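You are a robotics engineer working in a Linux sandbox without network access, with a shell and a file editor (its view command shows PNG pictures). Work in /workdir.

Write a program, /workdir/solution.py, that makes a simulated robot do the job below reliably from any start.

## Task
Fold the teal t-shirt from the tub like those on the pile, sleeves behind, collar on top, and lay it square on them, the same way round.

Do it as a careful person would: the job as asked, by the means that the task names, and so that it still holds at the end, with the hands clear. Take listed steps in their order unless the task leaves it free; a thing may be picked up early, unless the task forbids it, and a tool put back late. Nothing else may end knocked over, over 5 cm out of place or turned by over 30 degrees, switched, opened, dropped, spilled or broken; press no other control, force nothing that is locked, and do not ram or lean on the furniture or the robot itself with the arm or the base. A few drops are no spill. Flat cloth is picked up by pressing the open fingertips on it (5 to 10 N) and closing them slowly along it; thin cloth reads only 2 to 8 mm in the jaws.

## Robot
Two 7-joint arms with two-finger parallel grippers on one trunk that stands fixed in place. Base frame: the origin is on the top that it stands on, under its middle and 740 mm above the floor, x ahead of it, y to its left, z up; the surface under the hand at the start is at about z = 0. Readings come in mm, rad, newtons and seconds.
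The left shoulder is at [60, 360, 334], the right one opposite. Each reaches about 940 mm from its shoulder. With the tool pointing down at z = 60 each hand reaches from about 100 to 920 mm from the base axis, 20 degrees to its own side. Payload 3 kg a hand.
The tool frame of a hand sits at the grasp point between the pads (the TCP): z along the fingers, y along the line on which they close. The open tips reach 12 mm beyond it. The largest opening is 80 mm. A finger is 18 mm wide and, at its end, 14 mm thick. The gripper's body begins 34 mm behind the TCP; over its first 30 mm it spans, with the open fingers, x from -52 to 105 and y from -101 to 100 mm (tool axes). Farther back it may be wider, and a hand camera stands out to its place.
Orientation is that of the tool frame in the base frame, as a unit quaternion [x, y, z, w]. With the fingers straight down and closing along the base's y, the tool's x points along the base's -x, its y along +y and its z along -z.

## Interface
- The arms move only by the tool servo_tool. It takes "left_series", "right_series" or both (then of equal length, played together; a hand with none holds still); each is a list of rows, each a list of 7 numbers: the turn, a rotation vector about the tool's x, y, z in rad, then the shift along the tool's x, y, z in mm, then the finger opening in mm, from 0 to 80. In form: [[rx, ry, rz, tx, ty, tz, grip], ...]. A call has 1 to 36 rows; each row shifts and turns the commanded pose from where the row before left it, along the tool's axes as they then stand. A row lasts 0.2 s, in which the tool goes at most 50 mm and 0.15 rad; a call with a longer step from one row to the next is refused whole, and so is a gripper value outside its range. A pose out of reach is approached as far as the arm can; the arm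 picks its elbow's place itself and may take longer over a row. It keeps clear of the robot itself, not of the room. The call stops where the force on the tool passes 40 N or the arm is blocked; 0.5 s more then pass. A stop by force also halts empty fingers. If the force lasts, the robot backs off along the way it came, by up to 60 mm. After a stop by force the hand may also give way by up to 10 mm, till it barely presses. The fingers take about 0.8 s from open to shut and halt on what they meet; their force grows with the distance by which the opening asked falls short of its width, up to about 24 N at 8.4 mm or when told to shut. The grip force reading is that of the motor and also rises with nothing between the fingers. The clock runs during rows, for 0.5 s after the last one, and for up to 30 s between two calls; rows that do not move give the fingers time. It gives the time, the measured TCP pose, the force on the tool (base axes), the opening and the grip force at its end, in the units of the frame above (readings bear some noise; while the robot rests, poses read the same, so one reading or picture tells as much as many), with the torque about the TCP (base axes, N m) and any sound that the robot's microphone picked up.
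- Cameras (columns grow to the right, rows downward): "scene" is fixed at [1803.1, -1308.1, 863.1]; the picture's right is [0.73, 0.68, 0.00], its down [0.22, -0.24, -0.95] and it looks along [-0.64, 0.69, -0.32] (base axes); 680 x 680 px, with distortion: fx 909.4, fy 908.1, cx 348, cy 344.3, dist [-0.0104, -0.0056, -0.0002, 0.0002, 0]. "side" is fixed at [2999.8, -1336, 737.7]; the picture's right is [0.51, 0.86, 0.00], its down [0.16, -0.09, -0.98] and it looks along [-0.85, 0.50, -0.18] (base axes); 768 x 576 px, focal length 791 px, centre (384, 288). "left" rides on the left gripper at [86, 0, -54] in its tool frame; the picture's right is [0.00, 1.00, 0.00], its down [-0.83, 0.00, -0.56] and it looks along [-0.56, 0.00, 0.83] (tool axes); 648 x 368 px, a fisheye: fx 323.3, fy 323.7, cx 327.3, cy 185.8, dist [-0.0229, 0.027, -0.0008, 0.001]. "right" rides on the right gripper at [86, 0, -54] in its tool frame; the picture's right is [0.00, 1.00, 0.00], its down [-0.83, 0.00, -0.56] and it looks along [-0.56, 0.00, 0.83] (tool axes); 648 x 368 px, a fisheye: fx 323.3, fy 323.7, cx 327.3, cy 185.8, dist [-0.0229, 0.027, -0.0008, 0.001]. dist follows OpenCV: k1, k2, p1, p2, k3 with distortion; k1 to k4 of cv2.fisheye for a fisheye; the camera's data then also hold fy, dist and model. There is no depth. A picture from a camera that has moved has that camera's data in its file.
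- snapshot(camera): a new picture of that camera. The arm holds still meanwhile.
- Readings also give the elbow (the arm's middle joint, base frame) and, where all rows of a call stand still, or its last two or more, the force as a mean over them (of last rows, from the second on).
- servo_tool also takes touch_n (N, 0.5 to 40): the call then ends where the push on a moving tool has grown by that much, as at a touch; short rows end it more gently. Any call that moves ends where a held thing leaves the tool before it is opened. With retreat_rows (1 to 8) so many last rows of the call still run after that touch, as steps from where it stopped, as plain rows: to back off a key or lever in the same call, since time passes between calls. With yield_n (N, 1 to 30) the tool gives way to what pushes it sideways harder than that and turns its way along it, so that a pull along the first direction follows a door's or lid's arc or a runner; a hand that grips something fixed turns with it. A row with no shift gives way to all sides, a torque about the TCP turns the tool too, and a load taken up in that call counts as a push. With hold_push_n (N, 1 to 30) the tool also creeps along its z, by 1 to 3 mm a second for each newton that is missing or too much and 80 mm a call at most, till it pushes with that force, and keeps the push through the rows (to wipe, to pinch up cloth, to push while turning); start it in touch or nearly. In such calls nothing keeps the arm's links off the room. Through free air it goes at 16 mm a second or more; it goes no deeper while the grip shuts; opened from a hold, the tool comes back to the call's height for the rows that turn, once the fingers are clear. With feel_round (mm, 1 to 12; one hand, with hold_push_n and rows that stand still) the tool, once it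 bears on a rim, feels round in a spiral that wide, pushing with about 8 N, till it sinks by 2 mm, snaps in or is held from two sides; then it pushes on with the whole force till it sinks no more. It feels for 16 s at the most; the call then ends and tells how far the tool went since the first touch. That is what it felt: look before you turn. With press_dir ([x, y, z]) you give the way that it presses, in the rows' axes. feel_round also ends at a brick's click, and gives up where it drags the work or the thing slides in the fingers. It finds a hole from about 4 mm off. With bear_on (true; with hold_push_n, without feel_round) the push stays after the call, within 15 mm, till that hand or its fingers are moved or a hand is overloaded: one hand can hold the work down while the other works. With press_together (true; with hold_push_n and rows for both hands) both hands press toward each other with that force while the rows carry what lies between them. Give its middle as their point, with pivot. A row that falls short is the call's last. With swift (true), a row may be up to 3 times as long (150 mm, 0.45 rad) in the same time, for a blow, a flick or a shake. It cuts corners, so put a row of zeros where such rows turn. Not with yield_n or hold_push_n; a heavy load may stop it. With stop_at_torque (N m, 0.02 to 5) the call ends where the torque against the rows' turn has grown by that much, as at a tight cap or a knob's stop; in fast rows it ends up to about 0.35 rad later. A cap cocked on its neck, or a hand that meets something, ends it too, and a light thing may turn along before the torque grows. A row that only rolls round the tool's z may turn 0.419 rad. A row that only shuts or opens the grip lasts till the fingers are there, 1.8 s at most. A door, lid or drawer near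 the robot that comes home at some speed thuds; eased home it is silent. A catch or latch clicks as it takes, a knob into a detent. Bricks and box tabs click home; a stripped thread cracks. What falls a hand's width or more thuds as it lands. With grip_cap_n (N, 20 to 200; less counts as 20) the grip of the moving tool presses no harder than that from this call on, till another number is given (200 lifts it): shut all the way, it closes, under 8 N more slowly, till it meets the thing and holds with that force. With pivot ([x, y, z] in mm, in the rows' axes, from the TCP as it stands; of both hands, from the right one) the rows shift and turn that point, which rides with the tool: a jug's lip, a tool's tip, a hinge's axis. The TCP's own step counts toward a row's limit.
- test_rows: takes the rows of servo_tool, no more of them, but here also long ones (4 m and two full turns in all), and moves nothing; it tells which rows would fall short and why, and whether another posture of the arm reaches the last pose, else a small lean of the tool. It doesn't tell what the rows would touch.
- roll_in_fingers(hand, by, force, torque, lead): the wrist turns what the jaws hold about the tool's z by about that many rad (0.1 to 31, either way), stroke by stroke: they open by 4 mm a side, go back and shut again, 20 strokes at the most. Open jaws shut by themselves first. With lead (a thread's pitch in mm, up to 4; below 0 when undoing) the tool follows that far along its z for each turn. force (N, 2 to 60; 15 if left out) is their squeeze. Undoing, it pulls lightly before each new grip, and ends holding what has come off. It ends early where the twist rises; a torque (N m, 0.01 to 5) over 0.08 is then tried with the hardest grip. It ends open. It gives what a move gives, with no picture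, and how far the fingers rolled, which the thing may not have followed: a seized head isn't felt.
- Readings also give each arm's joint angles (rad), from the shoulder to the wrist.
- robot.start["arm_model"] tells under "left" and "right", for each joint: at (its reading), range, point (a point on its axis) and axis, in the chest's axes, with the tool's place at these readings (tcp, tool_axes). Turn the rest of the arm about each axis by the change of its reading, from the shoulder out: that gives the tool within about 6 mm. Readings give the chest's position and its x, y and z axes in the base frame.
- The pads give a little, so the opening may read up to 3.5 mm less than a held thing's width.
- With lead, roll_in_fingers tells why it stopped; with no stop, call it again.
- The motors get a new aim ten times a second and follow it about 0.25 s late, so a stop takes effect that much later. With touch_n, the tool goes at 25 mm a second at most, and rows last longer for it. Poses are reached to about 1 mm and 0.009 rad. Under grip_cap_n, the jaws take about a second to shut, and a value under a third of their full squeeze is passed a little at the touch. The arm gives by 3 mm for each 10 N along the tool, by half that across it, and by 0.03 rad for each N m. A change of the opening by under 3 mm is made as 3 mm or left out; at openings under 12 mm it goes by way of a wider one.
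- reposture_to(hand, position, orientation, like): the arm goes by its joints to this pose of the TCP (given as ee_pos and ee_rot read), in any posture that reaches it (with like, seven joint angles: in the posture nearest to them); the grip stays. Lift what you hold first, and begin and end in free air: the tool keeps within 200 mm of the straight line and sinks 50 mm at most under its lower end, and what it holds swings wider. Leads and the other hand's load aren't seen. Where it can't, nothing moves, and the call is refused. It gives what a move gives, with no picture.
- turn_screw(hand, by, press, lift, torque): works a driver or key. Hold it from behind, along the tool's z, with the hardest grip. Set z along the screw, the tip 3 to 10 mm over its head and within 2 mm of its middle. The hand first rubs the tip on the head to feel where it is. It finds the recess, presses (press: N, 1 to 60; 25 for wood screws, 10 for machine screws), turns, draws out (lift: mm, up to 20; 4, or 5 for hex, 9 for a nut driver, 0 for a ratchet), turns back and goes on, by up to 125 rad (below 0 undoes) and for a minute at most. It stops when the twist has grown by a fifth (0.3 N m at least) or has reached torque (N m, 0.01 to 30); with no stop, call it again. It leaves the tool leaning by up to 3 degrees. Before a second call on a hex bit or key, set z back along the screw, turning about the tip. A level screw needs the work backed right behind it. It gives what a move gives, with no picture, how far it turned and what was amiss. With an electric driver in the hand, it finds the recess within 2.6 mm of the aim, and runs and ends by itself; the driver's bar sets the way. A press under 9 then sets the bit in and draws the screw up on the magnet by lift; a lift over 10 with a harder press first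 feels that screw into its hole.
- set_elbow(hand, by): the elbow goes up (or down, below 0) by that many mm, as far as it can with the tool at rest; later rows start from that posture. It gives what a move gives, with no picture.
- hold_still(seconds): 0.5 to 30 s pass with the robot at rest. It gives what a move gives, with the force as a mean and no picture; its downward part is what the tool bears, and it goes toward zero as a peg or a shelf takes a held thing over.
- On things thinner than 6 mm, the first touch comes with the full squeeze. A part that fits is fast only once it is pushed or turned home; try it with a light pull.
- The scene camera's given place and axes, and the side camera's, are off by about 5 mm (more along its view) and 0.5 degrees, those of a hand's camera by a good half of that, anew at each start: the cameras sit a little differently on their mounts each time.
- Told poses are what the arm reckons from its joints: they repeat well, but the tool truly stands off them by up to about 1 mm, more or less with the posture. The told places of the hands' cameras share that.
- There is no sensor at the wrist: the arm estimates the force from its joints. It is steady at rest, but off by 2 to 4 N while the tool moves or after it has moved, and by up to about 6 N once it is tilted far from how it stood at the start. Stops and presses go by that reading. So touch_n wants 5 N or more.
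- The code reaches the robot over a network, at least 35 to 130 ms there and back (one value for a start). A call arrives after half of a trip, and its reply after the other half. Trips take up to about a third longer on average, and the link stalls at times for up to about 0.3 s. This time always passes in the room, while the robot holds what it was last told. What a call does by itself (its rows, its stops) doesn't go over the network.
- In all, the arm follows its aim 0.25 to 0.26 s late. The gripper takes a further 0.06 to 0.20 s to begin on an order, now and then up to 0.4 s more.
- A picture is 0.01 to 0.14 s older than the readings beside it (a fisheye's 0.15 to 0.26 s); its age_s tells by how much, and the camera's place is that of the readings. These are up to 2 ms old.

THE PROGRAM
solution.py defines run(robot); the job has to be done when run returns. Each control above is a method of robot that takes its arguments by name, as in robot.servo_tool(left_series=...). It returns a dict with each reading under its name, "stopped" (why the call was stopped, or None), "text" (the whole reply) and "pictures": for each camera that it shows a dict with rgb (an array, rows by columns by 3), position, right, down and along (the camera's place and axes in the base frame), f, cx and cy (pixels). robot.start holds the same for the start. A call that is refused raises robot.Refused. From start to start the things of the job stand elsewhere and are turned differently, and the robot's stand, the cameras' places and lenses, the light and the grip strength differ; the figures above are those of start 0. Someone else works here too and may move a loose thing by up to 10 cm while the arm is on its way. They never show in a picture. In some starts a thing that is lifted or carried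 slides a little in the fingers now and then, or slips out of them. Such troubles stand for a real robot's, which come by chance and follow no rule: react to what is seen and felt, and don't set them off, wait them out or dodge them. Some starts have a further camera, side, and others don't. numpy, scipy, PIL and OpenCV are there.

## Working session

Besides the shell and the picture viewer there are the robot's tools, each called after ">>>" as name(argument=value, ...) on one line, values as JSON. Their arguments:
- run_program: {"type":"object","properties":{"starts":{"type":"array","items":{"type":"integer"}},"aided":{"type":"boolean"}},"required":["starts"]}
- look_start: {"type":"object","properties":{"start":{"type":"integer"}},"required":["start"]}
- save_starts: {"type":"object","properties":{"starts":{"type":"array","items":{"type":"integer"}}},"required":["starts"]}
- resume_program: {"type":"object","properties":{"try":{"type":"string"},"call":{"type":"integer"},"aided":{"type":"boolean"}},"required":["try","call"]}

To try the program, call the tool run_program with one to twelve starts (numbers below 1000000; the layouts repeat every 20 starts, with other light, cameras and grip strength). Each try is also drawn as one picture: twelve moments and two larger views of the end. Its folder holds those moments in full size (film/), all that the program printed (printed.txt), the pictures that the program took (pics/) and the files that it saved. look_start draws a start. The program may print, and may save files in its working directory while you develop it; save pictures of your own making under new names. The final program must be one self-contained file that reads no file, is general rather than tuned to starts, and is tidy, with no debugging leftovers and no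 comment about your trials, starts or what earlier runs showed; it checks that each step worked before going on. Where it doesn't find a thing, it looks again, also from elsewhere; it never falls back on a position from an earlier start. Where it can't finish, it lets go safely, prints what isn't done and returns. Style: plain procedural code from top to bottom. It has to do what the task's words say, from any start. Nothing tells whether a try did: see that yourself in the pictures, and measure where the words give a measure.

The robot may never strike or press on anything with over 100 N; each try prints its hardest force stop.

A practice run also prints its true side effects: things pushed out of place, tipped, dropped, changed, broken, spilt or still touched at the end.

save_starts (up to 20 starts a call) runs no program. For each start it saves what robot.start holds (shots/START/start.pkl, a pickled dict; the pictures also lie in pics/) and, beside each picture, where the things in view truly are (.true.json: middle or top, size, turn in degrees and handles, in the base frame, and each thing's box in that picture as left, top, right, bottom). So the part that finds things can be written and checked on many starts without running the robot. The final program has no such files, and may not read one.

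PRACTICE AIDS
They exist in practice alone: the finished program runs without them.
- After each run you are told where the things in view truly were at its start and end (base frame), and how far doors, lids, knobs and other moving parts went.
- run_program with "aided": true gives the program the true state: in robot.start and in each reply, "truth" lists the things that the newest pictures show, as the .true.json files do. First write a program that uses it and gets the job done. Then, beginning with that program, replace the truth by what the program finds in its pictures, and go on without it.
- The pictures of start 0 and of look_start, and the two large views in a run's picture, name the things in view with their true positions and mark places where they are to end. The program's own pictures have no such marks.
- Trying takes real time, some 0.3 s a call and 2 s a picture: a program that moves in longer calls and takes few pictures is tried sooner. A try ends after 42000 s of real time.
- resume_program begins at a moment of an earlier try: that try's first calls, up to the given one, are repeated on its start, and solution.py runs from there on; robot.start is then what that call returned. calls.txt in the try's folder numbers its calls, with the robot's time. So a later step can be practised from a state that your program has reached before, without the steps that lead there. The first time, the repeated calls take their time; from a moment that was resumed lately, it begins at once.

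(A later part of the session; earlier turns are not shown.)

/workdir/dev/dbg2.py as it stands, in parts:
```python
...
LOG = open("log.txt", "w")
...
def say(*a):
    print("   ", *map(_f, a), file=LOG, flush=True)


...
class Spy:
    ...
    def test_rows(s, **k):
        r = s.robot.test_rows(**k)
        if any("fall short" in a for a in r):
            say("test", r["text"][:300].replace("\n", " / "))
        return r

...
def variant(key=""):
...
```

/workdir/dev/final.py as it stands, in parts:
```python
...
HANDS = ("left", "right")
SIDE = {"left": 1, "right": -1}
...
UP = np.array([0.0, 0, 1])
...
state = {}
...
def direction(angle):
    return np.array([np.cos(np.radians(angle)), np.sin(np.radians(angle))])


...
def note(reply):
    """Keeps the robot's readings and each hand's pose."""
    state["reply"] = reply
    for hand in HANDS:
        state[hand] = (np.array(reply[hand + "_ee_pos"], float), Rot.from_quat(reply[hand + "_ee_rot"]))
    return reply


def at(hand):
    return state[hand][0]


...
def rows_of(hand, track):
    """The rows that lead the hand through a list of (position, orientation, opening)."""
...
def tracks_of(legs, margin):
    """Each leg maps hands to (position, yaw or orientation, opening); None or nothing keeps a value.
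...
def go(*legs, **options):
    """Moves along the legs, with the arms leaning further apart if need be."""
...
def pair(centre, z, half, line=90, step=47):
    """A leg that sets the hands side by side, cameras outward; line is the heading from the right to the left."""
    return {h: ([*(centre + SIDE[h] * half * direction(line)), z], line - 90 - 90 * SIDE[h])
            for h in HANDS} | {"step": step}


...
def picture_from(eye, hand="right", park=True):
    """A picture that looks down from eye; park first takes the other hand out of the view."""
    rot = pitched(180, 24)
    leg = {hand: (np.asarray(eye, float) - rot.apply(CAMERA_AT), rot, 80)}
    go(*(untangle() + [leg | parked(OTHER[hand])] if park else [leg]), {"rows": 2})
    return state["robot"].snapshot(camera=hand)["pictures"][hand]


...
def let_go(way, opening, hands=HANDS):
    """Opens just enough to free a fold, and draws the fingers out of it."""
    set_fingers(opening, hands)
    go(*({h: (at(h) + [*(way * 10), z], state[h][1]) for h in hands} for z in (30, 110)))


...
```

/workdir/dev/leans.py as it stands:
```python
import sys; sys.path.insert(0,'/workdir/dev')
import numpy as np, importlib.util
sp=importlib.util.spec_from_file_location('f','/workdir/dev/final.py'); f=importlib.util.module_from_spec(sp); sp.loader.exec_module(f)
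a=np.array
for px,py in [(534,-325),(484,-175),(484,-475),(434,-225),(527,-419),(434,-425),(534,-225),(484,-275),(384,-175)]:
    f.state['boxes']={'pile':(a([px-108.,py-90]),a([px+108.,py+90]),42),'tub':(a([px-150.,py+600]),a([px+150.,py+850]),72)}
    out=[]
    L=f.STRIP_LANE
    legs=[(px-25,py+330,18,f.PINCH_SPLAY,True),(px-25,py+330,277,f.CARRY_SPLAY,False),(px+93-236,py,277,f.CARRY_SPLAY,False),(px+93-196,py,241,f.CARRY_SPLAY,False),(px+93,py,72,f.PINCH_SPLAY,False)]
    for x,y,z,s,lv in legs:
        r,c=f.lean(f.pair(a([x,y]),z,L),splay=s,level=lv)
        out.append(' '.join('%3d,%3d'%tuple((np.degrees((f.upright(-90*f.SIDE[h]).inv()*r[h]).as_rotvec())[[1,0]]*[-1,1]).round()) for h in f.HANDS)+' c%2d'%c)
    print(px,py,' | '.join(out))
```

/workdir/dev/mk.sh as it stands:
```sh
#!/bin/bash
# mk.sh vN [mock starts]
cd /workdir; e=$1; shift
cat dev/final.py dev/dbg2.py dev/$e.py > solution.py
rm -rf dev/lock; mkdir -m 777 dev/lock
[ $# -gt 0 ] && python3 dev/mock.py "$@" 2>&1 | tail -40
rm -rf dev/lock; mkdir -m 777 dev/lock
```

```bash
cd /workdir && python3 dev/leans.py; grep -B3 -A6 "test " runs/025_start171/log.txt | cut -c1-260; grep -A8 ">take_strip" runs/025_start180/log.txt | cut -c1-280
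```

```text
534 -325  16,  0  16,  0 c 0 |  24,  0  24,  0 c 0 |  24,  0  24,  0 c 0 |  24,  0  24,  0 c 0 |  24,-12  16,  0 c 2
484 -175  16,  0  16,  0 c 0 |  24,  0  24,  0 c 0 |  24,  0  24, -8 c 0 |  24,  0  24, -4 c 0 |  16,  0  16,  0 c 0
484 -475  16,  0  16,  0 c 0 |  24,  0  24,  0 c 0 |  24,  0  24,  0 c 0 |  24,  0  24,  0 c 0 |  44, -8  16,  0 c133
434 -225  16,  0  16,  0 c 0 |  24,  0  24,  0 c 0 |  24,  0  16,-16 c 3 |  24,  0  16,-12 c 2 |  16,  0  16,  0 c 0
527 -419  16,  0  16,  0 c 0 |  24,  0  24,  0 c 0 |  24,  0  24,  0 c 0 |  24,  0  24,  0 c 0 |  44, -8  16,  0 c97
434 -425  16,  0  16,  0 c 0 |  24,  0  24,  0 c 0 |  24,  0  24,  0 c 0 |  24,  0  24,  0 c 0 |  36,-12  16,  0 c 5
534 -225  16,  0  16,  0 c 0 |  24,  0  24,  0 c 0 |  24,  0  24,  0 c 0 |  24,  0  24,  0 c 0 |  16,  0  16,  0 c 0
484 -275  16,  0  16,  0 c 0 |  24,  0  24,  0 c 0 |  24,  0  24, -8 c 0 |  24,  0  24,  0 c 0 |  16,  0  16,  0 c 0
384 -175  16,  0  16,  0 c 0 |  20,  0  24,  0 c 0 |  24,  0   8,-24 c 8 |  24,  0  16,-24 c 6 |  16,  0  16,  0 c 0
    >lay_on_pile
    >take_strip
    >pinch {left:([398, -91],-83.2),right:([408, -175],96.8)}
    test left hand would fall short: row 17 (row 17: the arm would meet the other arm; short by 26.0 mm and 0.0 rad; another posture of the arm reaches the last pose)
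#t=146.5 r=2863 move 19 {}  | l 399,-91,19 F-1,1,1 w44.1 f0 lean16 e256,203,542 | r 409,-173,20 F0,-2,-1 w43.8 f1 lean16 e259,-332,592
#t=150.3 r=3043 move 5 {'hold_push_n': 8, 'grip_cap_n': 20}  | l 400,-93,17 F0,3,6 w4.9 f24 lean16 e257,200,539 | r 409,-172,17 F-1,-2,14 w6.3 f18 lean15 e260,-331,590
    <pinch True
#t=156.9 r=3361 move 27 {}  | l 528,-380,66 F-5,1,4 w4.9 f24 lean37 e275,114,332 | r 531,-461,65 F-4,0,2 w6.3 f19 lean16 e242,-417,599
#t=159.0 r=3510 move 1 {}  | l 529,-380,68 F-2,1,3 w31.8 f0 lean37 e276,114,334 | r 531,-461,66 F-1,-1,-1 w32.2 f0 lean16 e241,-415,599
#t=160.3 r=3551 move 3 {}  | l 538,-379,173 F0,0,1 w31.8 f0 lean37 e281,129,401 | r 539,-461,174 F-1,-1,-2 w32.2 f0 lean16 e175,-393,638
    >take_strip
    >pinch {left:([508, 26],-96.6),right:([498, -58],83.4)}
#t=155.0 r=3005 move 21 {} row 21 (left hand): the arm was blocked (arm near the other arm); the | l 505,24,34 F0,1,0 w43.6 f0 lean16 e289,283,553 | r 499,-57,34 F0,0,0 w44.0 f0 lean15 e279,-285,564
#t=159.3 r=3039 move 14 {}  | l 508,26,19 F0,0,3 w43.6 f0 lean16 e318,317,528 | r 499,-57,19 F0,1,2 w44.0 f0 lean16 e270,-250,558
#t=162.2 r=3165 move 5 {'hold_push_n': 8, 'grip_cap_n': 20}  | l 508,25,18 F0,-1,7 w4.8 f26 lean16 e317,313,530 | r 499,-56,18 F-1,1,11 w5.5 f22 lean15 e271,-248,557
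    <pinch True
#t=168.9 r=3490 move 27 {}  | l 628,-283,65 F-4,2,8 w4.8 f26 lean30 e316,158,351 | r 630,-367,63 F-3,2,10 w5.7 f22 lean16 e291,-345,563
#t=171.0 r=3591 move 1 {}  | l 629,-283,69 F0,1,3 w31.5 f0 lean29 e316,158,352 | r 630,-367,65 F1,1,1 w31.2 f0 lean16 e292,-344,563
#t=172.4 r=3624 move 3 {}  | l 638,-283,172 F0,2,0 w31.9 f0 lean30 e314,169,409 | r 638,-367,171 F0,0,0 w31.5 f0 lean16 e240,-351,607
```

```bash
cd /workdir && python3 - <<'E'
s=open('dev/final.py').read()
s=s.replace('''    go(*({h: (at(h) + [*(way * 10), z], state[h][1]) for h in hands} for z in (30, 110)))
''','''    go(*({h: (at(h) + [*(way * 10), 40] - state[h][1].apply(back * UP), state[h][1]) for h in hands}
         for back in (0, 75)))
''')
open('dev/final.py','w').write(s)
E
cat > dev/v21.py <<'E'


def setup():
    pass


def verdict(tracks):
    samples = {h: track[::-((len(track) + 35) // 36)][::-1] for h, track in tracks.items()}
    r = state["robot"].robot.test_rows(**{h + "_series": rows_of(h, track) for h, track in samples.items()})
    t = r["text"]
    if "fall short" not in t:
        return "ok"
    import re
    return "%s:%s/%d:%s" % (t[0], re.search(r"short: row ([\d, ]+)", t).group(1).replace(" ", ""), len(samples[next(iter(samples))]), re.search(r"short by ([\d.]+)", t).group(1))


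def strip_legs(centre, line, lane, splay, zs=(120, 46, 18)):
    spots = {h: (centre + SIDE[h] * lane * direction(line), line - 90 - 90 * SIDE[h]) for h in HANDS}
    above, near, on = ({h: ([*xy, z], yaw, 44) for h, (xy, yaw) in spots.items()} | {"splay": splay} for z in zs)
    return [pair(centre, 280, 140, line), above, near | {"level": True}, on | {"level": True, "rows": 2}]


def run(robot):
    spy = Spy(robot)
    a = np.array
    state.update({"robot": spy, "grip": dict.fromkeys(HANDS, 80), "on pile": False, "edge": 684, "centre": a([494., -120]), "top": 41.0,
                  "boxes": {"tub": (a([332., 140]), a([652., 400]), 72), "pile": (a([376., -565]), a([592., -385]), 41)}})
    note(robot.start)
    v = variant()
    say("variant", v)
    try:
        picture_from([494, -120, 700])
        picture_from([494, -120, 560])
        picture_from([507, -490, 520])
        if v < 3:
            c, line = [(a([467., -170]), 87), (a([450., -191]), 93.4), (a([404., -133]), 97)][v]
            for splay in (12, 16, 20, 24):
                say("direct", splay, [(lane, verdict(tracks_of(strip_legs(c, line, lane, splay), 25))) for lane in (36, 40, 44, 48, 52)])
            go(strip_legs(c, line, 44, 16)[0])
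            say("joints", str(state["reply"]["left_joint angles"]), str(state["reply"]["right_joint angles"]))
            for splay in (12, 16, 20, 24):
                say("from approach", splay, [(lane, verdict(tracks_of(strip_legs(c, line, lane, splay)[1:], 25))) for lane in (36, 40, 44, 48, 52)])
        else:
            c, half = [(a([517.5, -446]), 44.5), (a([523., -445]), 47), (a([577., -399.5]), 43.5)][v - 3]
            go(pair(c + [-200, 0], 277, 60) | {"splay": 24})
            go(pair(c, 130, half) | {"splay": 16}, pair(c, 76, half) | {"splay": 16})
            say("joints", str(state["reply"]["left_joint angles"]), str(state["reply"]["right_joint angles"]))
            for up in (30, 40, 50, 70, 110):
                say("up", up, [(back, verdict(tracks_of([{"left": (at("left") + [10, 0, up] - state["left"][1].apply(b * UP), state["left"][1])} for b in (0, back)], 25))) for back in (1, 75)])
            let_go(a([1., 0]), 32, ["left"])
            go({"right": (at("right") + [40, -20, 3], state["right"][1]), "step": 12})
            let_go(a([1., 0]), 32, ["right"])
            go(pair(c + [-80, 60], 300, 140))
    except Exception:
        traceback.print_exc(file=LOG)
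        LOG.flush()
        print("EXC", traceback.format_exc()[-250:])
E
dev/mk.sh v21
```

```text
(no output)
```

>>> run_program(starts=[3,23,43,63,83,103], aided=true)

```text
start 3: the program ran to its end; ended at 28 s after 33 calls; force stops 0; side effects: none; picture: runs/027_start3/film.png
truly, at the start (base frame, mm): teal t-shirt middle [477.0, -22.0, 31.0], its own corners (two of the hem, then the upper outer ends) [[461.0, 8.0, 8.0], [458.0, -19.0, 1.0], [400.0, -92.0, 1.0], [572.0, 19.0, 2.0]], the middle of its top edge [501.0, -63.0, 2.0], 22% lying open; white washing tub middle [482.0, 256.0, 35.0], turned 89.0 degrees; folded teal t-shirt middle [484.0, -475.0, 31.0], turned 91.0 degrees; folded teal t-shirt middle [485.0, -478.0, 10.0], turned 89.0 degrees
truly, at the end (base frame, mm): teal t-shirt middle [477.0, -22.0, 31.0], its own corners (two of the hem, then the upper outer ends) [[461.0, 8.0, 8.0], [458.0, -19.0, 1.0], [400.0, -92.0, 1.0], [572.0, 19.0, 2.0]], the middle of its top edge [501.0, -63.0, 2.0], 22% lying open; folded teal t-shirt middle [484.0, -475.0, 31.0], turned 91.0 degrees; folded teal t-shirt middle [485.0, -478.0, 10.0], turned 89.0 degrees

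start 23: the program ran to its end; ended at 26 s after 33 calls; force stops 0; side effects: none; picture: runs/027_start23/film.png
truly, at the start (base frame, mm): teal t-shirt middle [477.0, -22.0, 31.0], its own corners (two of the hem, then the upper outer ends) [[461.0, 8.0, 8.0], [458.0, -19.0, 1.0], [400.0, -92.0, 1.0], [572.0, 19.0, 2.0]], the middle of its top edge [501.0, -63.0, 2.0], 22% lying open; white washing tub middle [482.0, 256.0, 35.0], turned 89.0 degrees; folded teal t-shirt middle [484.0, -475.0, 31.0], turned 91.0 degrees; folded teal t-shirt middle [485.0, -478.0, 10.0], turned 89.0 degrees
truly, at the end (base frame, mm): teal t-shirt middle [477.0, -22.0, 31.0], its own corners (two of the hem, then the upper outer ends) [[461.0, 8.0, 8.0], [458.0, -19.0, 1.0], [400.0, -92.0, 1.0], [572.0, 19.0, 2.0]], the middle of its top edge [501.0, -63.0, 2.0], 22% lying open; folded teal t-shirt middle [484.0, -475.0, 31.0], turned 91.0 degrees; folded teal t-shirt middle [485.0, -478.0, 10.0], turned 89.0 degrees

start 43: the program ran to its end; ended at 17 s after 51 calls; force stops 0; side effects: none; picture: runs/027_start43/film.png
truly, at the start (base frame, mm): teal t-shirt middle [477.0, -22.0, 31.0], its own corners (two of the hem, then the upper outer ends) [[461.0, 8.0, 8.0], [458.0, -19.0, 1.0], [400.0, -92.0, 1.0], [572.0, 19.0, 2.0]], the middle of its top edge [501.0, -63.0, 2.0], 22% lying open; folded teal t-shirt middle [484.0, -475.0, 31.0], turned 91.0 degrees; folded teal t-shirt middle [485.0, -478.0, 10.0], turned 89.0 degrees; white washing tub middle [482.0, 256.0, 35.0], turned 89.0 degrees; fill valve body middle [470.0, -310.0, -142.0], turned 90.0 degrees
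truly, at the end (base frame, mm): teal t-shirt middle [477.0, -22.0, 31.0], its own corners (two of the hem, then the upper outer ends) [[461.0, 8.0, 8.0], [458.0, -19.0, 1.0], [400.0, -92.0, 1.0], [572.0, 19.0, 2.0]], the middle of its top edge [501.0, -63.0, 2.0], 22% lying open; folded teal t-shirt middle [484.0, -475.0, 31.0], turned 91.0 degrees; folded teal t-shirt middle [485.0, -478.0, 10.0], turned 89.0 degrees; white washing tub middle [482.0, 256.0, 35.0], turned 89.0 degrees; caddy divider middle [462.0, -2.0, -147.0], turned 90.0 degrees; caddy divider middle [462.0, -42.0, -147.0], turned 90.0 degrees

start 63: the program ran to its end; ended at 18 s after 51 calls; force stops 0; side effects: none; picture: runs/027_start63/film.png
truly, at the start (base frame, mm): teal t-shirt middle [477.0, -22.0, 31.0], its own corners (two of the hem, then the upper outer ends) [[461.0, 8.0, 8.0], [458.0, -19.0, 1.0], [400.0, -92.0, 1.0], [572.0, 19.0, 2.0]], the middle of its top edge [501.0, -63.0, 2.0], 22% lying open; white washing tub middle [482.0, 256.0, 35.0], turned 89.0 degrees; folded teal t-shirt middle [484.0, -475.0, 31.0], turned 91.0 degrees; folded teal t-shirt middle [485.0, -478.0, 10.0], turned 89.0 degrees
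truly, at the end (base frame, mm): teal t-shirt middle [477.0, -22.0, 31.0], its own corners (two of the hem, then the upper outer ends) [[461.0, 8.0, 8.0], [458.0, -19.0, 1.0], [400.0, -92.0, 1.0], [572.0, 19.0, 2.0]], the middle of its top edge [501.0, -63.0, 2.0], 22% lying open; folded teal t-shirt middle [484.0, -475.0, 31.0], turned 91.0 degrees; folded teal t-shirt middle [485.0, -478.0, 10.0], turned 89.0 degrees; white washing tub middle [482.0, 256.0, 35.0], turned 89.0 degrees; caddy divider middle [462.0, -42.0, -147.0], turned 90.0 degrees; caddy handle middle [370.0, 50.0, -146.0], turned 90.0 degrees; caddy divider middle [462.0, -2.0, -147.0], turned 90.0 degrees; fill valve body middle [470.0, -310.0, -142.0], turned 90.0 degrees

start 83: the program ran to its end; ended at 27 s after 33 calls; force stops 0; side effects: none; picture: runs/027_start83/film.png
truly, at the start (base frame, mm): teal t-shirt middle [477.0, -22.0, 31.0], its own corners (two of the hem, then the upper outer ends) [[461.0, 8.0, 8.0], [458.0, -19.0, 1.0], [400.0, -92.0, 1.0], [572.0, 19.0, 2.0]], the middle of its top edge [501.0, -63.0, 2.0], 22% lying open; white washing tub middle [482.0, 256.0, 35.0], turned 89.0 degrees; folded teal t-shirt middle [484.0, -475.0, 31.0], turned 91.0 degrees; folded teal t-shirt middle [485.0, -478.0, 10.0], turned 89.0 degrees
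truly, at the end (base frame, mm): teal t-shirt middle [477.0, -22.0, 31.0], its own corners (two of the hem, then the upper outer ends) [[461.0, 8.0, 8.0], [458.0, -19.0, 1.0], [400.0, -92.0, 1.0], [572.0, 19.0, 2.0]], the middle of its top edge [501.0, -63.0, 2.0], 22% lying open; folded teal t-shirt middle [484.0, -475.0, 31.0], turned 91.0 degrees; folded teal t-shirt middle [485.0, -478.0, 10.0], turned 89.0 degrees

start 103: the program ran to its end; ended at 22 s after 51 calls; force stops 0; side effects: none; picture: runs/027_start103/film.png
truly, at the start (base frame, mm): teal t-shirt middle [477.0, -22.0, 31.0], its own corners (two of the hem, then the upper outer ends) [[461.0, 8.0, 8.0], [458.0, -19.0, 1.0], [400.0, -92.0, 1.0], [572.0, 19.0, 2.0]], the middle of its top edge [501.0, -63.0, 2.0], 22% lying open; white washing tub middle [482.0, 256.0, 35.0], turned 89.0 degrees; folded teal t-shirt middle [484.0, -475.0, 31.0], turned 91.0 degrees; folded teal t-shirt middle [485.0, -478.0, 10.0], turned 89.0 degrees
truly, at the end (base frame, mm): teal t-shirt middle [477.0, -22.0, 31.0], its own corners (two of the hem, then the upper outer ends) [[461.0, 8.0, 8.0], [458.0, -19.0, 1.0], [400.0, -92.0, 1.0], [572.0, 19.0, 2.0]], the middle of its top edge [501.0, -63.0, 2.0], 22% lying open; folded teal t-shirt middle [484.0, -475.0, 31.0], turned 91.0 degrees; folded teal t-shirt middle [485.0, -478.0, 10.0], turned 89.0 degrees; white washing tub middle [482.0, 256.0, 35.0], turned 89.0 degrees; caddy divider middle [462.0, -42.0, -147.0], turned 90.0 degrees; caddy divider middle [462.0, -2.0, -147.0], turned 90.0 degrees; fill valve body middle [470.0, -310.0, -142.0], turned 90.0 degrees
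```

```bash
cd /workdir; for s in 3 23 43 63 83 103; do echo == $s; cut -c1-300 runs/027_start$s/log.txt | grep -v "truth\|snap" | sed -n '1p;5,40p'; done
```

```text
== 3
    variant 5
#t=15.0 r=39 move 18 {}  | l 377,-340,280 F1,0,0 w80.0 f0 lean24 e191,161,557 | r 376,-459,276 F2,0,0 w80.0 f0 lean23 e-53,-415,635
#t=17.4 r=46 move 8 {}  | l 577,-355,76 F2,0,0 w80.0 f0 lean41 e264,106,342 | r 576,-440,75 F0,0,-1 w80.0 f0 lean16 e270,-338,583
    joints [0.853, 1.293, 0.161, 0.942, -0.031, 0.199, -0.698] [0.276, 0.468, -0.468, 2.215, 0.791, 0.717, -2.396]
    up 30 ((1,ok),(75,ok))
    up 40 ((1,ok),(75,ok))
    up 50 ((1,ok),(75,ok))
    up 70 ((1,ok),(75,ok))
    up 110 ((1,l:3/4:17.0),(75,l:3,4,5/5:17.0))
    >let_go [1, 0] 32 (left)
#t=20.0 r=53 move 1 {}  | l 577,-356,75 F2,0,0 w32.3 f0 lean41 e264,105,342 | r 576,-440,76 F0,0,-1 w80.0 f0 lean16 e269,-339,583
#t=21.4 r=58 move 3 {}  | l 563,-312,172 F2,0,-1 w32.3 f0 lean41 e262,139,465 | r 576,-440,76 F0,0,-1 w80.0 f0 lean16 e269,-339,583
#t=23.1 r=63 move 4 {}  | l 563,-312,172 F2,0,-1 w32.3 f0 lean41 e262,139,465 | r 616,-460,78 F0,1,0 w80.0 f0 lean16 e291,-345,563
    >let_go [1, 0] 32 (right)
#t=24.4 r=66 move 1 {}  | l 563,-312,172 F1,0,-1 w32.3 f0 lean41 e262,138,464 | r 616,-460,78 F0,0,-1 w32.0 f0 lean16 e291,-346,564
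#t=25.7 r=70 move 3 {}  | l 563,-312,172 F2,0,-1 w32.3 f0 lean41 e262,138,464 | r 626,-482,190 F0,1,-1 w32.0 f0 lean16 e246,-356,602
#t=27.6 r=76 move 6 {}  | l 496,-199,300 F1,0,0 w32.3 f0 lean0 e213,184,562 | r 497,-478,301 F0,1,-3 w32.0 f0 lean0 e50,-411,656
== 23
    variant 3
#t=14.6 r=38 move 19 {}  | l 317,-385,276 F1,0,-1 w80.0 f0 lean23 e185,137,537 | r 318,-505,276 F1,-1,-1 w80.0 f0 lean23 e-113,-428,603
#t=17.0 r=45 move 8 {}  | l 517,-402,76 F3,1,-1 w80.0 f0 lean48 e250,95,323 | r 517,-490,75 F1,0,0 w80.0 f0 lean16 e259,-324,590
    joints [0.885, 1.358, 0.251, 0.909, -0.202, 0.056, -0.543] [0.461, 0.466, -0.761, 2.34, 0.922, 0.771, -2.604]
    up 30 ((1,ok),(75,ok))
    up 40 ((1,ok),(75,ok))
    up 50 ((1,ok),(75,ok))
    up 70 ((1,ok),(75,ok))
    up 110 ((1,ok),(75,ok))
    >let_go [1, 0] 32 (left)
#t=18.7 r=50 move 1 {}  | l 517,-403,75 F2,0,-1 w31.7 f0 lean48 e250,95,322 | r 517,-490,75 F1,0,0 w80.0 f0 lean16 e259,-324,590
#t=19.9 r=53 move 3 {}  | l 505,-352,165 F2,0,-2 w31.7 f0 lean48 e257,128,453 | r 517,-490,75 F1,0,0 w80.0 f0 lean16 e259,-324,590
#t=21.3 r=58 move 4 {}  | l 505,-352,165 F2,0,-3 w31.7 f0 lean48 e257,129,453 | r 557,-510,79 F0,-1,0 w80.0 f0 lean16 e282,-329,570
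    >let_go [1, 0] 32 (right)
#t=22.6 r=62 move 1 {}  | l 505,-352,165 F2,0,-3 w31.7 f0 lean48 e257,129,453 | r 557,-510,79 F0,0,0 w31.7 f0 lean16 e281,-329,571
#t=23.8 r=66 move 3 {}  | l 505,-352,165 F3,0,-3 w31.7 f0 lean48 e257,129,453 | r 567,-531,191 F0,0,-1 w31.7 f0 lean16 e226,-346,614
#t=26.0 r=73 move 7 {}  | l 437,-245,300 F1,-1,0 w31.7 f0 lean0 e209,171,555 | r 437,-525,299 F0,0,0 w31.7 f0 lean0 e-15,-456,637
== 43
    variant 2
    direct 12 ((36,ok),(40,ok),(44,l:18,19/19:14.0),(48,ok),(52,l:17/19:26.0))
    direct 16 ((36,ok),(40,ok),(44,ok),(48,ok),(52,ok))
    direct 20 ((36,ok),(40,ok),(44,ok),(48,ok),(52,ok))
    direct 24 ((36,ok),(40,ok),(44,ok),(48,ok),(52,ok))
#t=15.2 r=54 move 11 {}  | l 387,6,277 F0,2,0 w80.1 f0 lean0 e76,318,657 | r 420,-271,279 F0,0,0 w80.1 f0 lean0 e-5,-404,651
    joints [0.429, -0.134, 0.391, 2.361, 0.054, 0.909, -0.665] [0.415, -0.489, -0.175, 2.702, -0.112, 0.923, -1.36]
    from approach 12 ((36,ok),(40,ok),(44,ok),(48,ok),(52,l:6/8:26.0))
    from approach 16 ((36,ok),(40,ok),(44,ok),(48,ok),(52,ok))
    from approach 20 ((36,ok),(40,ok),(44,ok),(48,ok),(52,ok))
    from approach 24 ((36,ok),(40,ok),(44,ok),(48,ok),(52,ok))
== 63
    variant 0
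    direct 12 ((36,ok),(40,ok),(44,ok),(48,l:19/20:8.0),(52,ok))
    direct 16 ((36,ok),(40,ok),(44,ok),(48,ok),(52,ok))
    direct 20 ((36,ok),(40,ok),(44,l:20/20:6.0),(48,ok),(52,ok))
    direct 24 ((36,ok),(40,ok),(44,l:20/20:4.0),(48,ok),(52,ok))
#t=16.1 r=51 move 12 {}  | l 473,-29,279 F0,0,0 w79.9 f0 lean0 e153,285,637 | r 459,-309,279 F0,-1,0 w79.9 f0 lean0 e22,-370,658
    joints [0.473, 0.12, 0.29, 2.065, -0.04, 0.962, -0.836] [0.176, -0.375, -0.049, 2.609, -0.026, 0.906, -1.37]
    from approach 12 ((36,ok),(40,ok),(44,ok),(48,l:7/8:8.0),(52,ok))
    from approach 16 ((36,ok),(40,ok),(44,ok),(48,ok),(52,ok))
    from approach 20 ((36,ok),(40,ok),(44,ok),(48,ok),(52,ok))
    from approach 24 ((36,ok),(40,ok),(44,ok),(48,ok),(52,ok))
== 83
    variant 4
#t=14.9 r=40 move 19 {}  | l 323,-384,272 F2,-1,0 w80.0 f0 lean23 e184,136,535 | r 322,-504,276 F1,2,0 w80.0 f0 lean24 e-99,-414,614
#t=17.3 r=49 move 8 {}  | l 523,-398,77 F2,-1,0 w80.0 f0 lean48 e253,96,324 | r 523,-490,75 F0,4,-1 w80.0 f0 lean16 e257,-341,592
    joints [0.874, 1.354, 0.262, 0.916, -0.168, 0.058, -0.592] [0.347, 0.435, -0.646, 2.328, 0.845, 0.737, -2.555]
    up 30 ((1,ok),(75,ok))
    up 40 ((1,ok),(75,ok))
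    up 50 ((1,ok),(75,ok))
    up 70 ((1,ok),(75,ok))
    up 110 ((1,ok),(75,ok))
    >let_go [1, 0] 32 (left)
#t=19.0 r=54 move 1 {}  | l 523,-398,77 F2,-1,0 w31.9 f0 lean48 e253,96,324 | r 523,-491,76 F0,3,0 w80.0 f0 lean16 e257,-341,592
#t=20.2 r=57 move 3 {}  | l 511,-347,167 F1,-3,0 w31.9 f0 lean48 e259,132,454 | r 523,-491,76 F0,3,0 w80.0 f0 lean16 e257,-341,592
#t=21.6 r=63 move 4 {}  | l 511,-348,166 F1,-3,0 w31.9 f0 lean48 e261,131,453 | r 562,-510,79 F0,2,0 w80.0 f0 lean16 e280,-345,574
    >let_go [1, 0] 32 (right)
#t=23.0 r=66 move 1 {}  | l 511,-348,166 F1,-3,0 w31.9 f0 lean48 e261,131,453 | r 562,-510,79 F0,2,0 w32.4 f0 lean16 e280,-345,574
#t=24.3 r=71 move 3 {}  | l 511,-348,166 F1,-3,0 w31.9 f0 lean48 e261,131,453 | r 572,-531,191 F0,2,0 w32.4 f0 lean16 e222,-363,616
#t=27.1 r=81 move 7 {}  | l 443,-244,299 F0,1,0 w31.9 f0 lean0 e205,169,556 | r 443,-523,299 F0,1,-2 w32.4 f0 lean0 e-3,-435,646
== 103
    variant 1
    direct 12 ((36,ok),(40,ok),(44,ok),(48,l:17/20:14.0),(52,ok))
    direct 16 ((36,ok),(40,ok),(44,l:18/20:26.0),(48,ok),(52,ok))
    direct 20 ((36,ok),(40,ok),(44,ok),(48,ok),(52,ok))
    direct 24 ((36,ok),(40,ok),(44,ok),(48,ok),(52,ok))
#t=18.3 r=64 move 12 {}  | l 440,-50,276 F-1,-1,0 w79.9 f0 lean0 e141,281,640 | r 457,-330,278 F0,0,-2 w79.9 f0 lean0 e21,-403,655
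    joints [0.583, 0.101, 0.246, 2.093, -0.03, 0.96, -0.67] [0.387, -0.403, -0.311, 2.618, -0.154, 0.92, -1.429]
    from approach 12 ((36,ok),(40,ok),(44,l:6/8:14.0),(48,l:5/8:14.0),(52,ok))
    from approach 16 ((36,ok),(40,ok),(44,l:6/8:26.0),(48,ok),(52,ok))
    from approach 20 ((36,ok),(40,ok),(44,ok),(48,ok),(52,ok))
    from approach 24 ((36,ok),(40,ok),(44,ok),(48,ok),(52,ok))
```

```bash
cd /workdir
python3 - <<'E'
s=open('/workdir/dev/v21.py').read()
head=s[:s.index('def run(robot):')]
body='''def run(robot):
    spy = Spy(robot)
    a = np.array
    state.update({"robot": spy, "grip": dict.fromkeys(HANDS, 80), "on pile": False, "edge": 684, "centre": a([494., -120]), "top": 41.0,
                  "boxes": {"tub": (a([332., 140]), a([652., 400]), 72), "pile": (a([376., -565]), a([592., -385]), 41)}})
    note(robot.start)
    v = variant()
    say("variant", v)
    rng = np.random.default_rng(v)
    try:
        picture_from([494, -120, 700])
        picture_from([507, -490, 520])
        n = 0
        for i in range(90):
            c = a([rng.uniform(400, 510), rng.uniform(-200, -100) if v < 3 else rng.uniform(-100, 150)]).round()
            line = round(rng.uniform(82, 100))
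            legs = strip_legs(c, line, 44, 16)
            r = verdict(tracks_of(legs, 25))
            n += 1
            if r == "ok":
                continue
            def alt(dy=0, dz=0, dyaw=0, dx=0, **kw):
                out = [legs[0]]
                for leg in legs[1:]:
                    p, yaw, g = leg["left"]
                    out.append(leg | {"left": (a(p) + [dx, dy, dz], yaw + dyaw, g)} | kw)
                return verdict(tracks_of(out, 25))
            say(c, line, r, "| m55", verdict(tracks_of(legs, 55)), "yaw.3", alt(dyaw=0.3), "yaw1", alt(dyaw=1), "yaw3", alt(dyaw=3), "dy.3", alt(dy=0.3), "dy1", alt(dy=1), "dx1", alt(dx=1), "dx4", alt(dx=4), "dz1", alt(dz=1), "step", alt(step=30), "s20", alt(splay=20))
        say("tested", n)
    except Exception:
        traceback.print_exc(file=LOG)
        LOG.flush()
        print("EXC", traceback.format_exc()[-250:])
'''
open('/workdir/dev/v22.py','w').write(head+body)
E
dev/mk.sh v22
```

```text
(no output)
```

>>> run_program(starts=[3,23,43,63], aided=true)

```text
start 3: the program ran to its end; ended at 72 s after 360 calls; force stops 0; side effects: none; picture: runs/028_start3/film.png
truly, at the start (base frame, mm): teal t-shirt middle [477.0, -22.0, 31.0], its own corners (two of the hem, then the upper outer ends) [[461.0, 8.0, 8.0], [458.0, -19.0, 1.0], [400.0, -92.0, 1.0], [572.0, 19.0, 2.0]], the middle of its top edge [501.0, -63.0, 2.0], 22% lying open; white washing tub middle [482.0, 256.0, 35.0], turned 89.0 degrees; folded teal t-shirt middle [484.0, -475.0, 31.0], turned 91.0 degrees; folded teal t-shirt middle [485.0, -478.0, 10.0], turned 89.0 degrees
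truly, at the end (base frame, mm): teal t-shirt middle [477.0, -22.0, 31.0], its own corners (two of the hem, then the upper outer ends) [[461.0, 8.0, 8.0], [458.0, -19.0, 1.0], [400.0, -92.0, 1.0], [572.0, 19.0, 2.0]], the middle of its top edge [501.0, -63.0, 2.0], 22% lying open; folded teal t-shirt middle [484.0, -475.0, 31.0], turned 91.0 degrees; folded teal t-shirt middle [485.0, -478.0, 10.0], turned 89.0 degrees

start 23: the program ran to its end; ended at 57 s after 415 calls; force stops 0; side effects: none; picture: runs/028_start23/film.png
truly, at the start (base frame, mm): teal t-shirt middle [477.0, -22.0, 31.0], its own corners (two of the hem, then the upper outer ends) [[461.0, 8.0, 8.0], [458.0, -19.0, 1.0], [400.0, -92.0, 1.0], [572.0, 19.0, 2.0]], the middle of its top edge [501.0, -63.0, 2.0], 22% lying open; white washing tub middle [482.0, 256.0, 35.0], turned 89.0 degrees; folded teal t-shirt middle [484.0, -475.0, 31.0], turned 91.0 degrees; folded teal t-shirt middle [485.0, -478.0, 10.0], turned 89.0 degrees
truly, at the end (base frame, mm): teal t-shirt middle [477.0, -22.0, 31.0], its own corners (two of the hem, then the upper outer ends) [[461.0, 8.0, 8.0], [458.0, -19.0, 1.0], [400.0, -92.0, 1.0], [572.0, 19.0, 2.0]], the middle of its top edge [501.0, -63.0, 2.0], 22% lying open; folded teal t-shirt middle [484.0, -475.0, 31.0], turned 91.0 degrees; folded teal t-shirt middle [485.0, -478.0, 10.0], turned 89.0 degrees

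start 43: the program ran to its end; ended at 79 s after 591 calls; force stops 0; side effects: none; picture: runs/028_start43/film.png
truly, at the start (base frame, mm): teal t-shirt middle [477.0, -22.0, 31.0], its own corners (two of the hem, then the upper outer ends) [[461.0, 8.0, 8.0], [458.0, -19.0, 1.0], [400.0, -92.0, 1.0], [572.0, 19.0, 2.0]], the middle of its top edge [501.0, -63.0, 2.0], 22% lying open; folded teal t-shirt middle [484.0, -475.0, 31.0], turned 91.0 degrees; folded teal t-shirt middle [485.0, -478.0, 10.0], turned 89.0 degrees; white washing tub middle [482.0, 256.0, 35.0], turned 89.0 degrees; fill valve body middle [470.0, -310.0, -142.0], turned 90.0 degrees
truly, at the end (base frame, mm): teal t-shirt middle [477.0, -22.0, 31.0], its own corners (two of the hem, then the upper outer ends) [[461.0, 8.0, 8.0], [458.0, -19.0, 1.0], [400.0, -92.0, 1.0], [572.0, 19.0, 2.0]], the middle of its top edge [501.0, -63.0, 2.0], 22% lying open; folded teal t-shirt middle [484.0, -475.0, 31.0], turned 91.0 degrees; folded teal t-shirt middle [485.0, -478.0, 10.0], turned 89.0 degrees

start 63: the program ran to its end; ended at 73 s after 503 calls; force stops 0; side effects: none; picture: runs/028_start63/film.png
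truly, at the start (base frame, mm): teal t-shirt middle [477.0, -22.0, 31.0], its own corners (two of the hem, then the upper outer ends) [[461.0, 8.0, 8.0], [458.0, -19.0, 1.0], [400.0, -92.0, 1.0], [572.0, 19.0, 2.0]], the middle of its top edge [501.0, -63.0, 2.0], 22% lying open; white washing tub middle [482.0, 256.0, 35.0], turned 89.0 degrees; folded teal t-shirt middle [484.0, -475.0, 31.0], turned 91.0 degrees; folded teal t-shirt middle [485.0, -478.0, 10.0], turned 89.0 degrees
truly, at the end (base frame, mm): teal t-shirt middle [477.0, -22.0, 31.0], its own corners (two of the hem, then the upper outer ends) [[461.0, 8.0, 8.0], [458.0, -19.0, 1.0], [400.0, -92.0, 1.0], [572.0, 19.0, 2.0]], the middle of its top edge [501.0, -63.0, 2.0], 22% lying open; folded teal t-shirt middle [484.0, -475.0, 31.0], turned 91.0 degrees; folded teal t-shirt middle [485.0, -478.0, 10.0], turned 89.0 degrees
```

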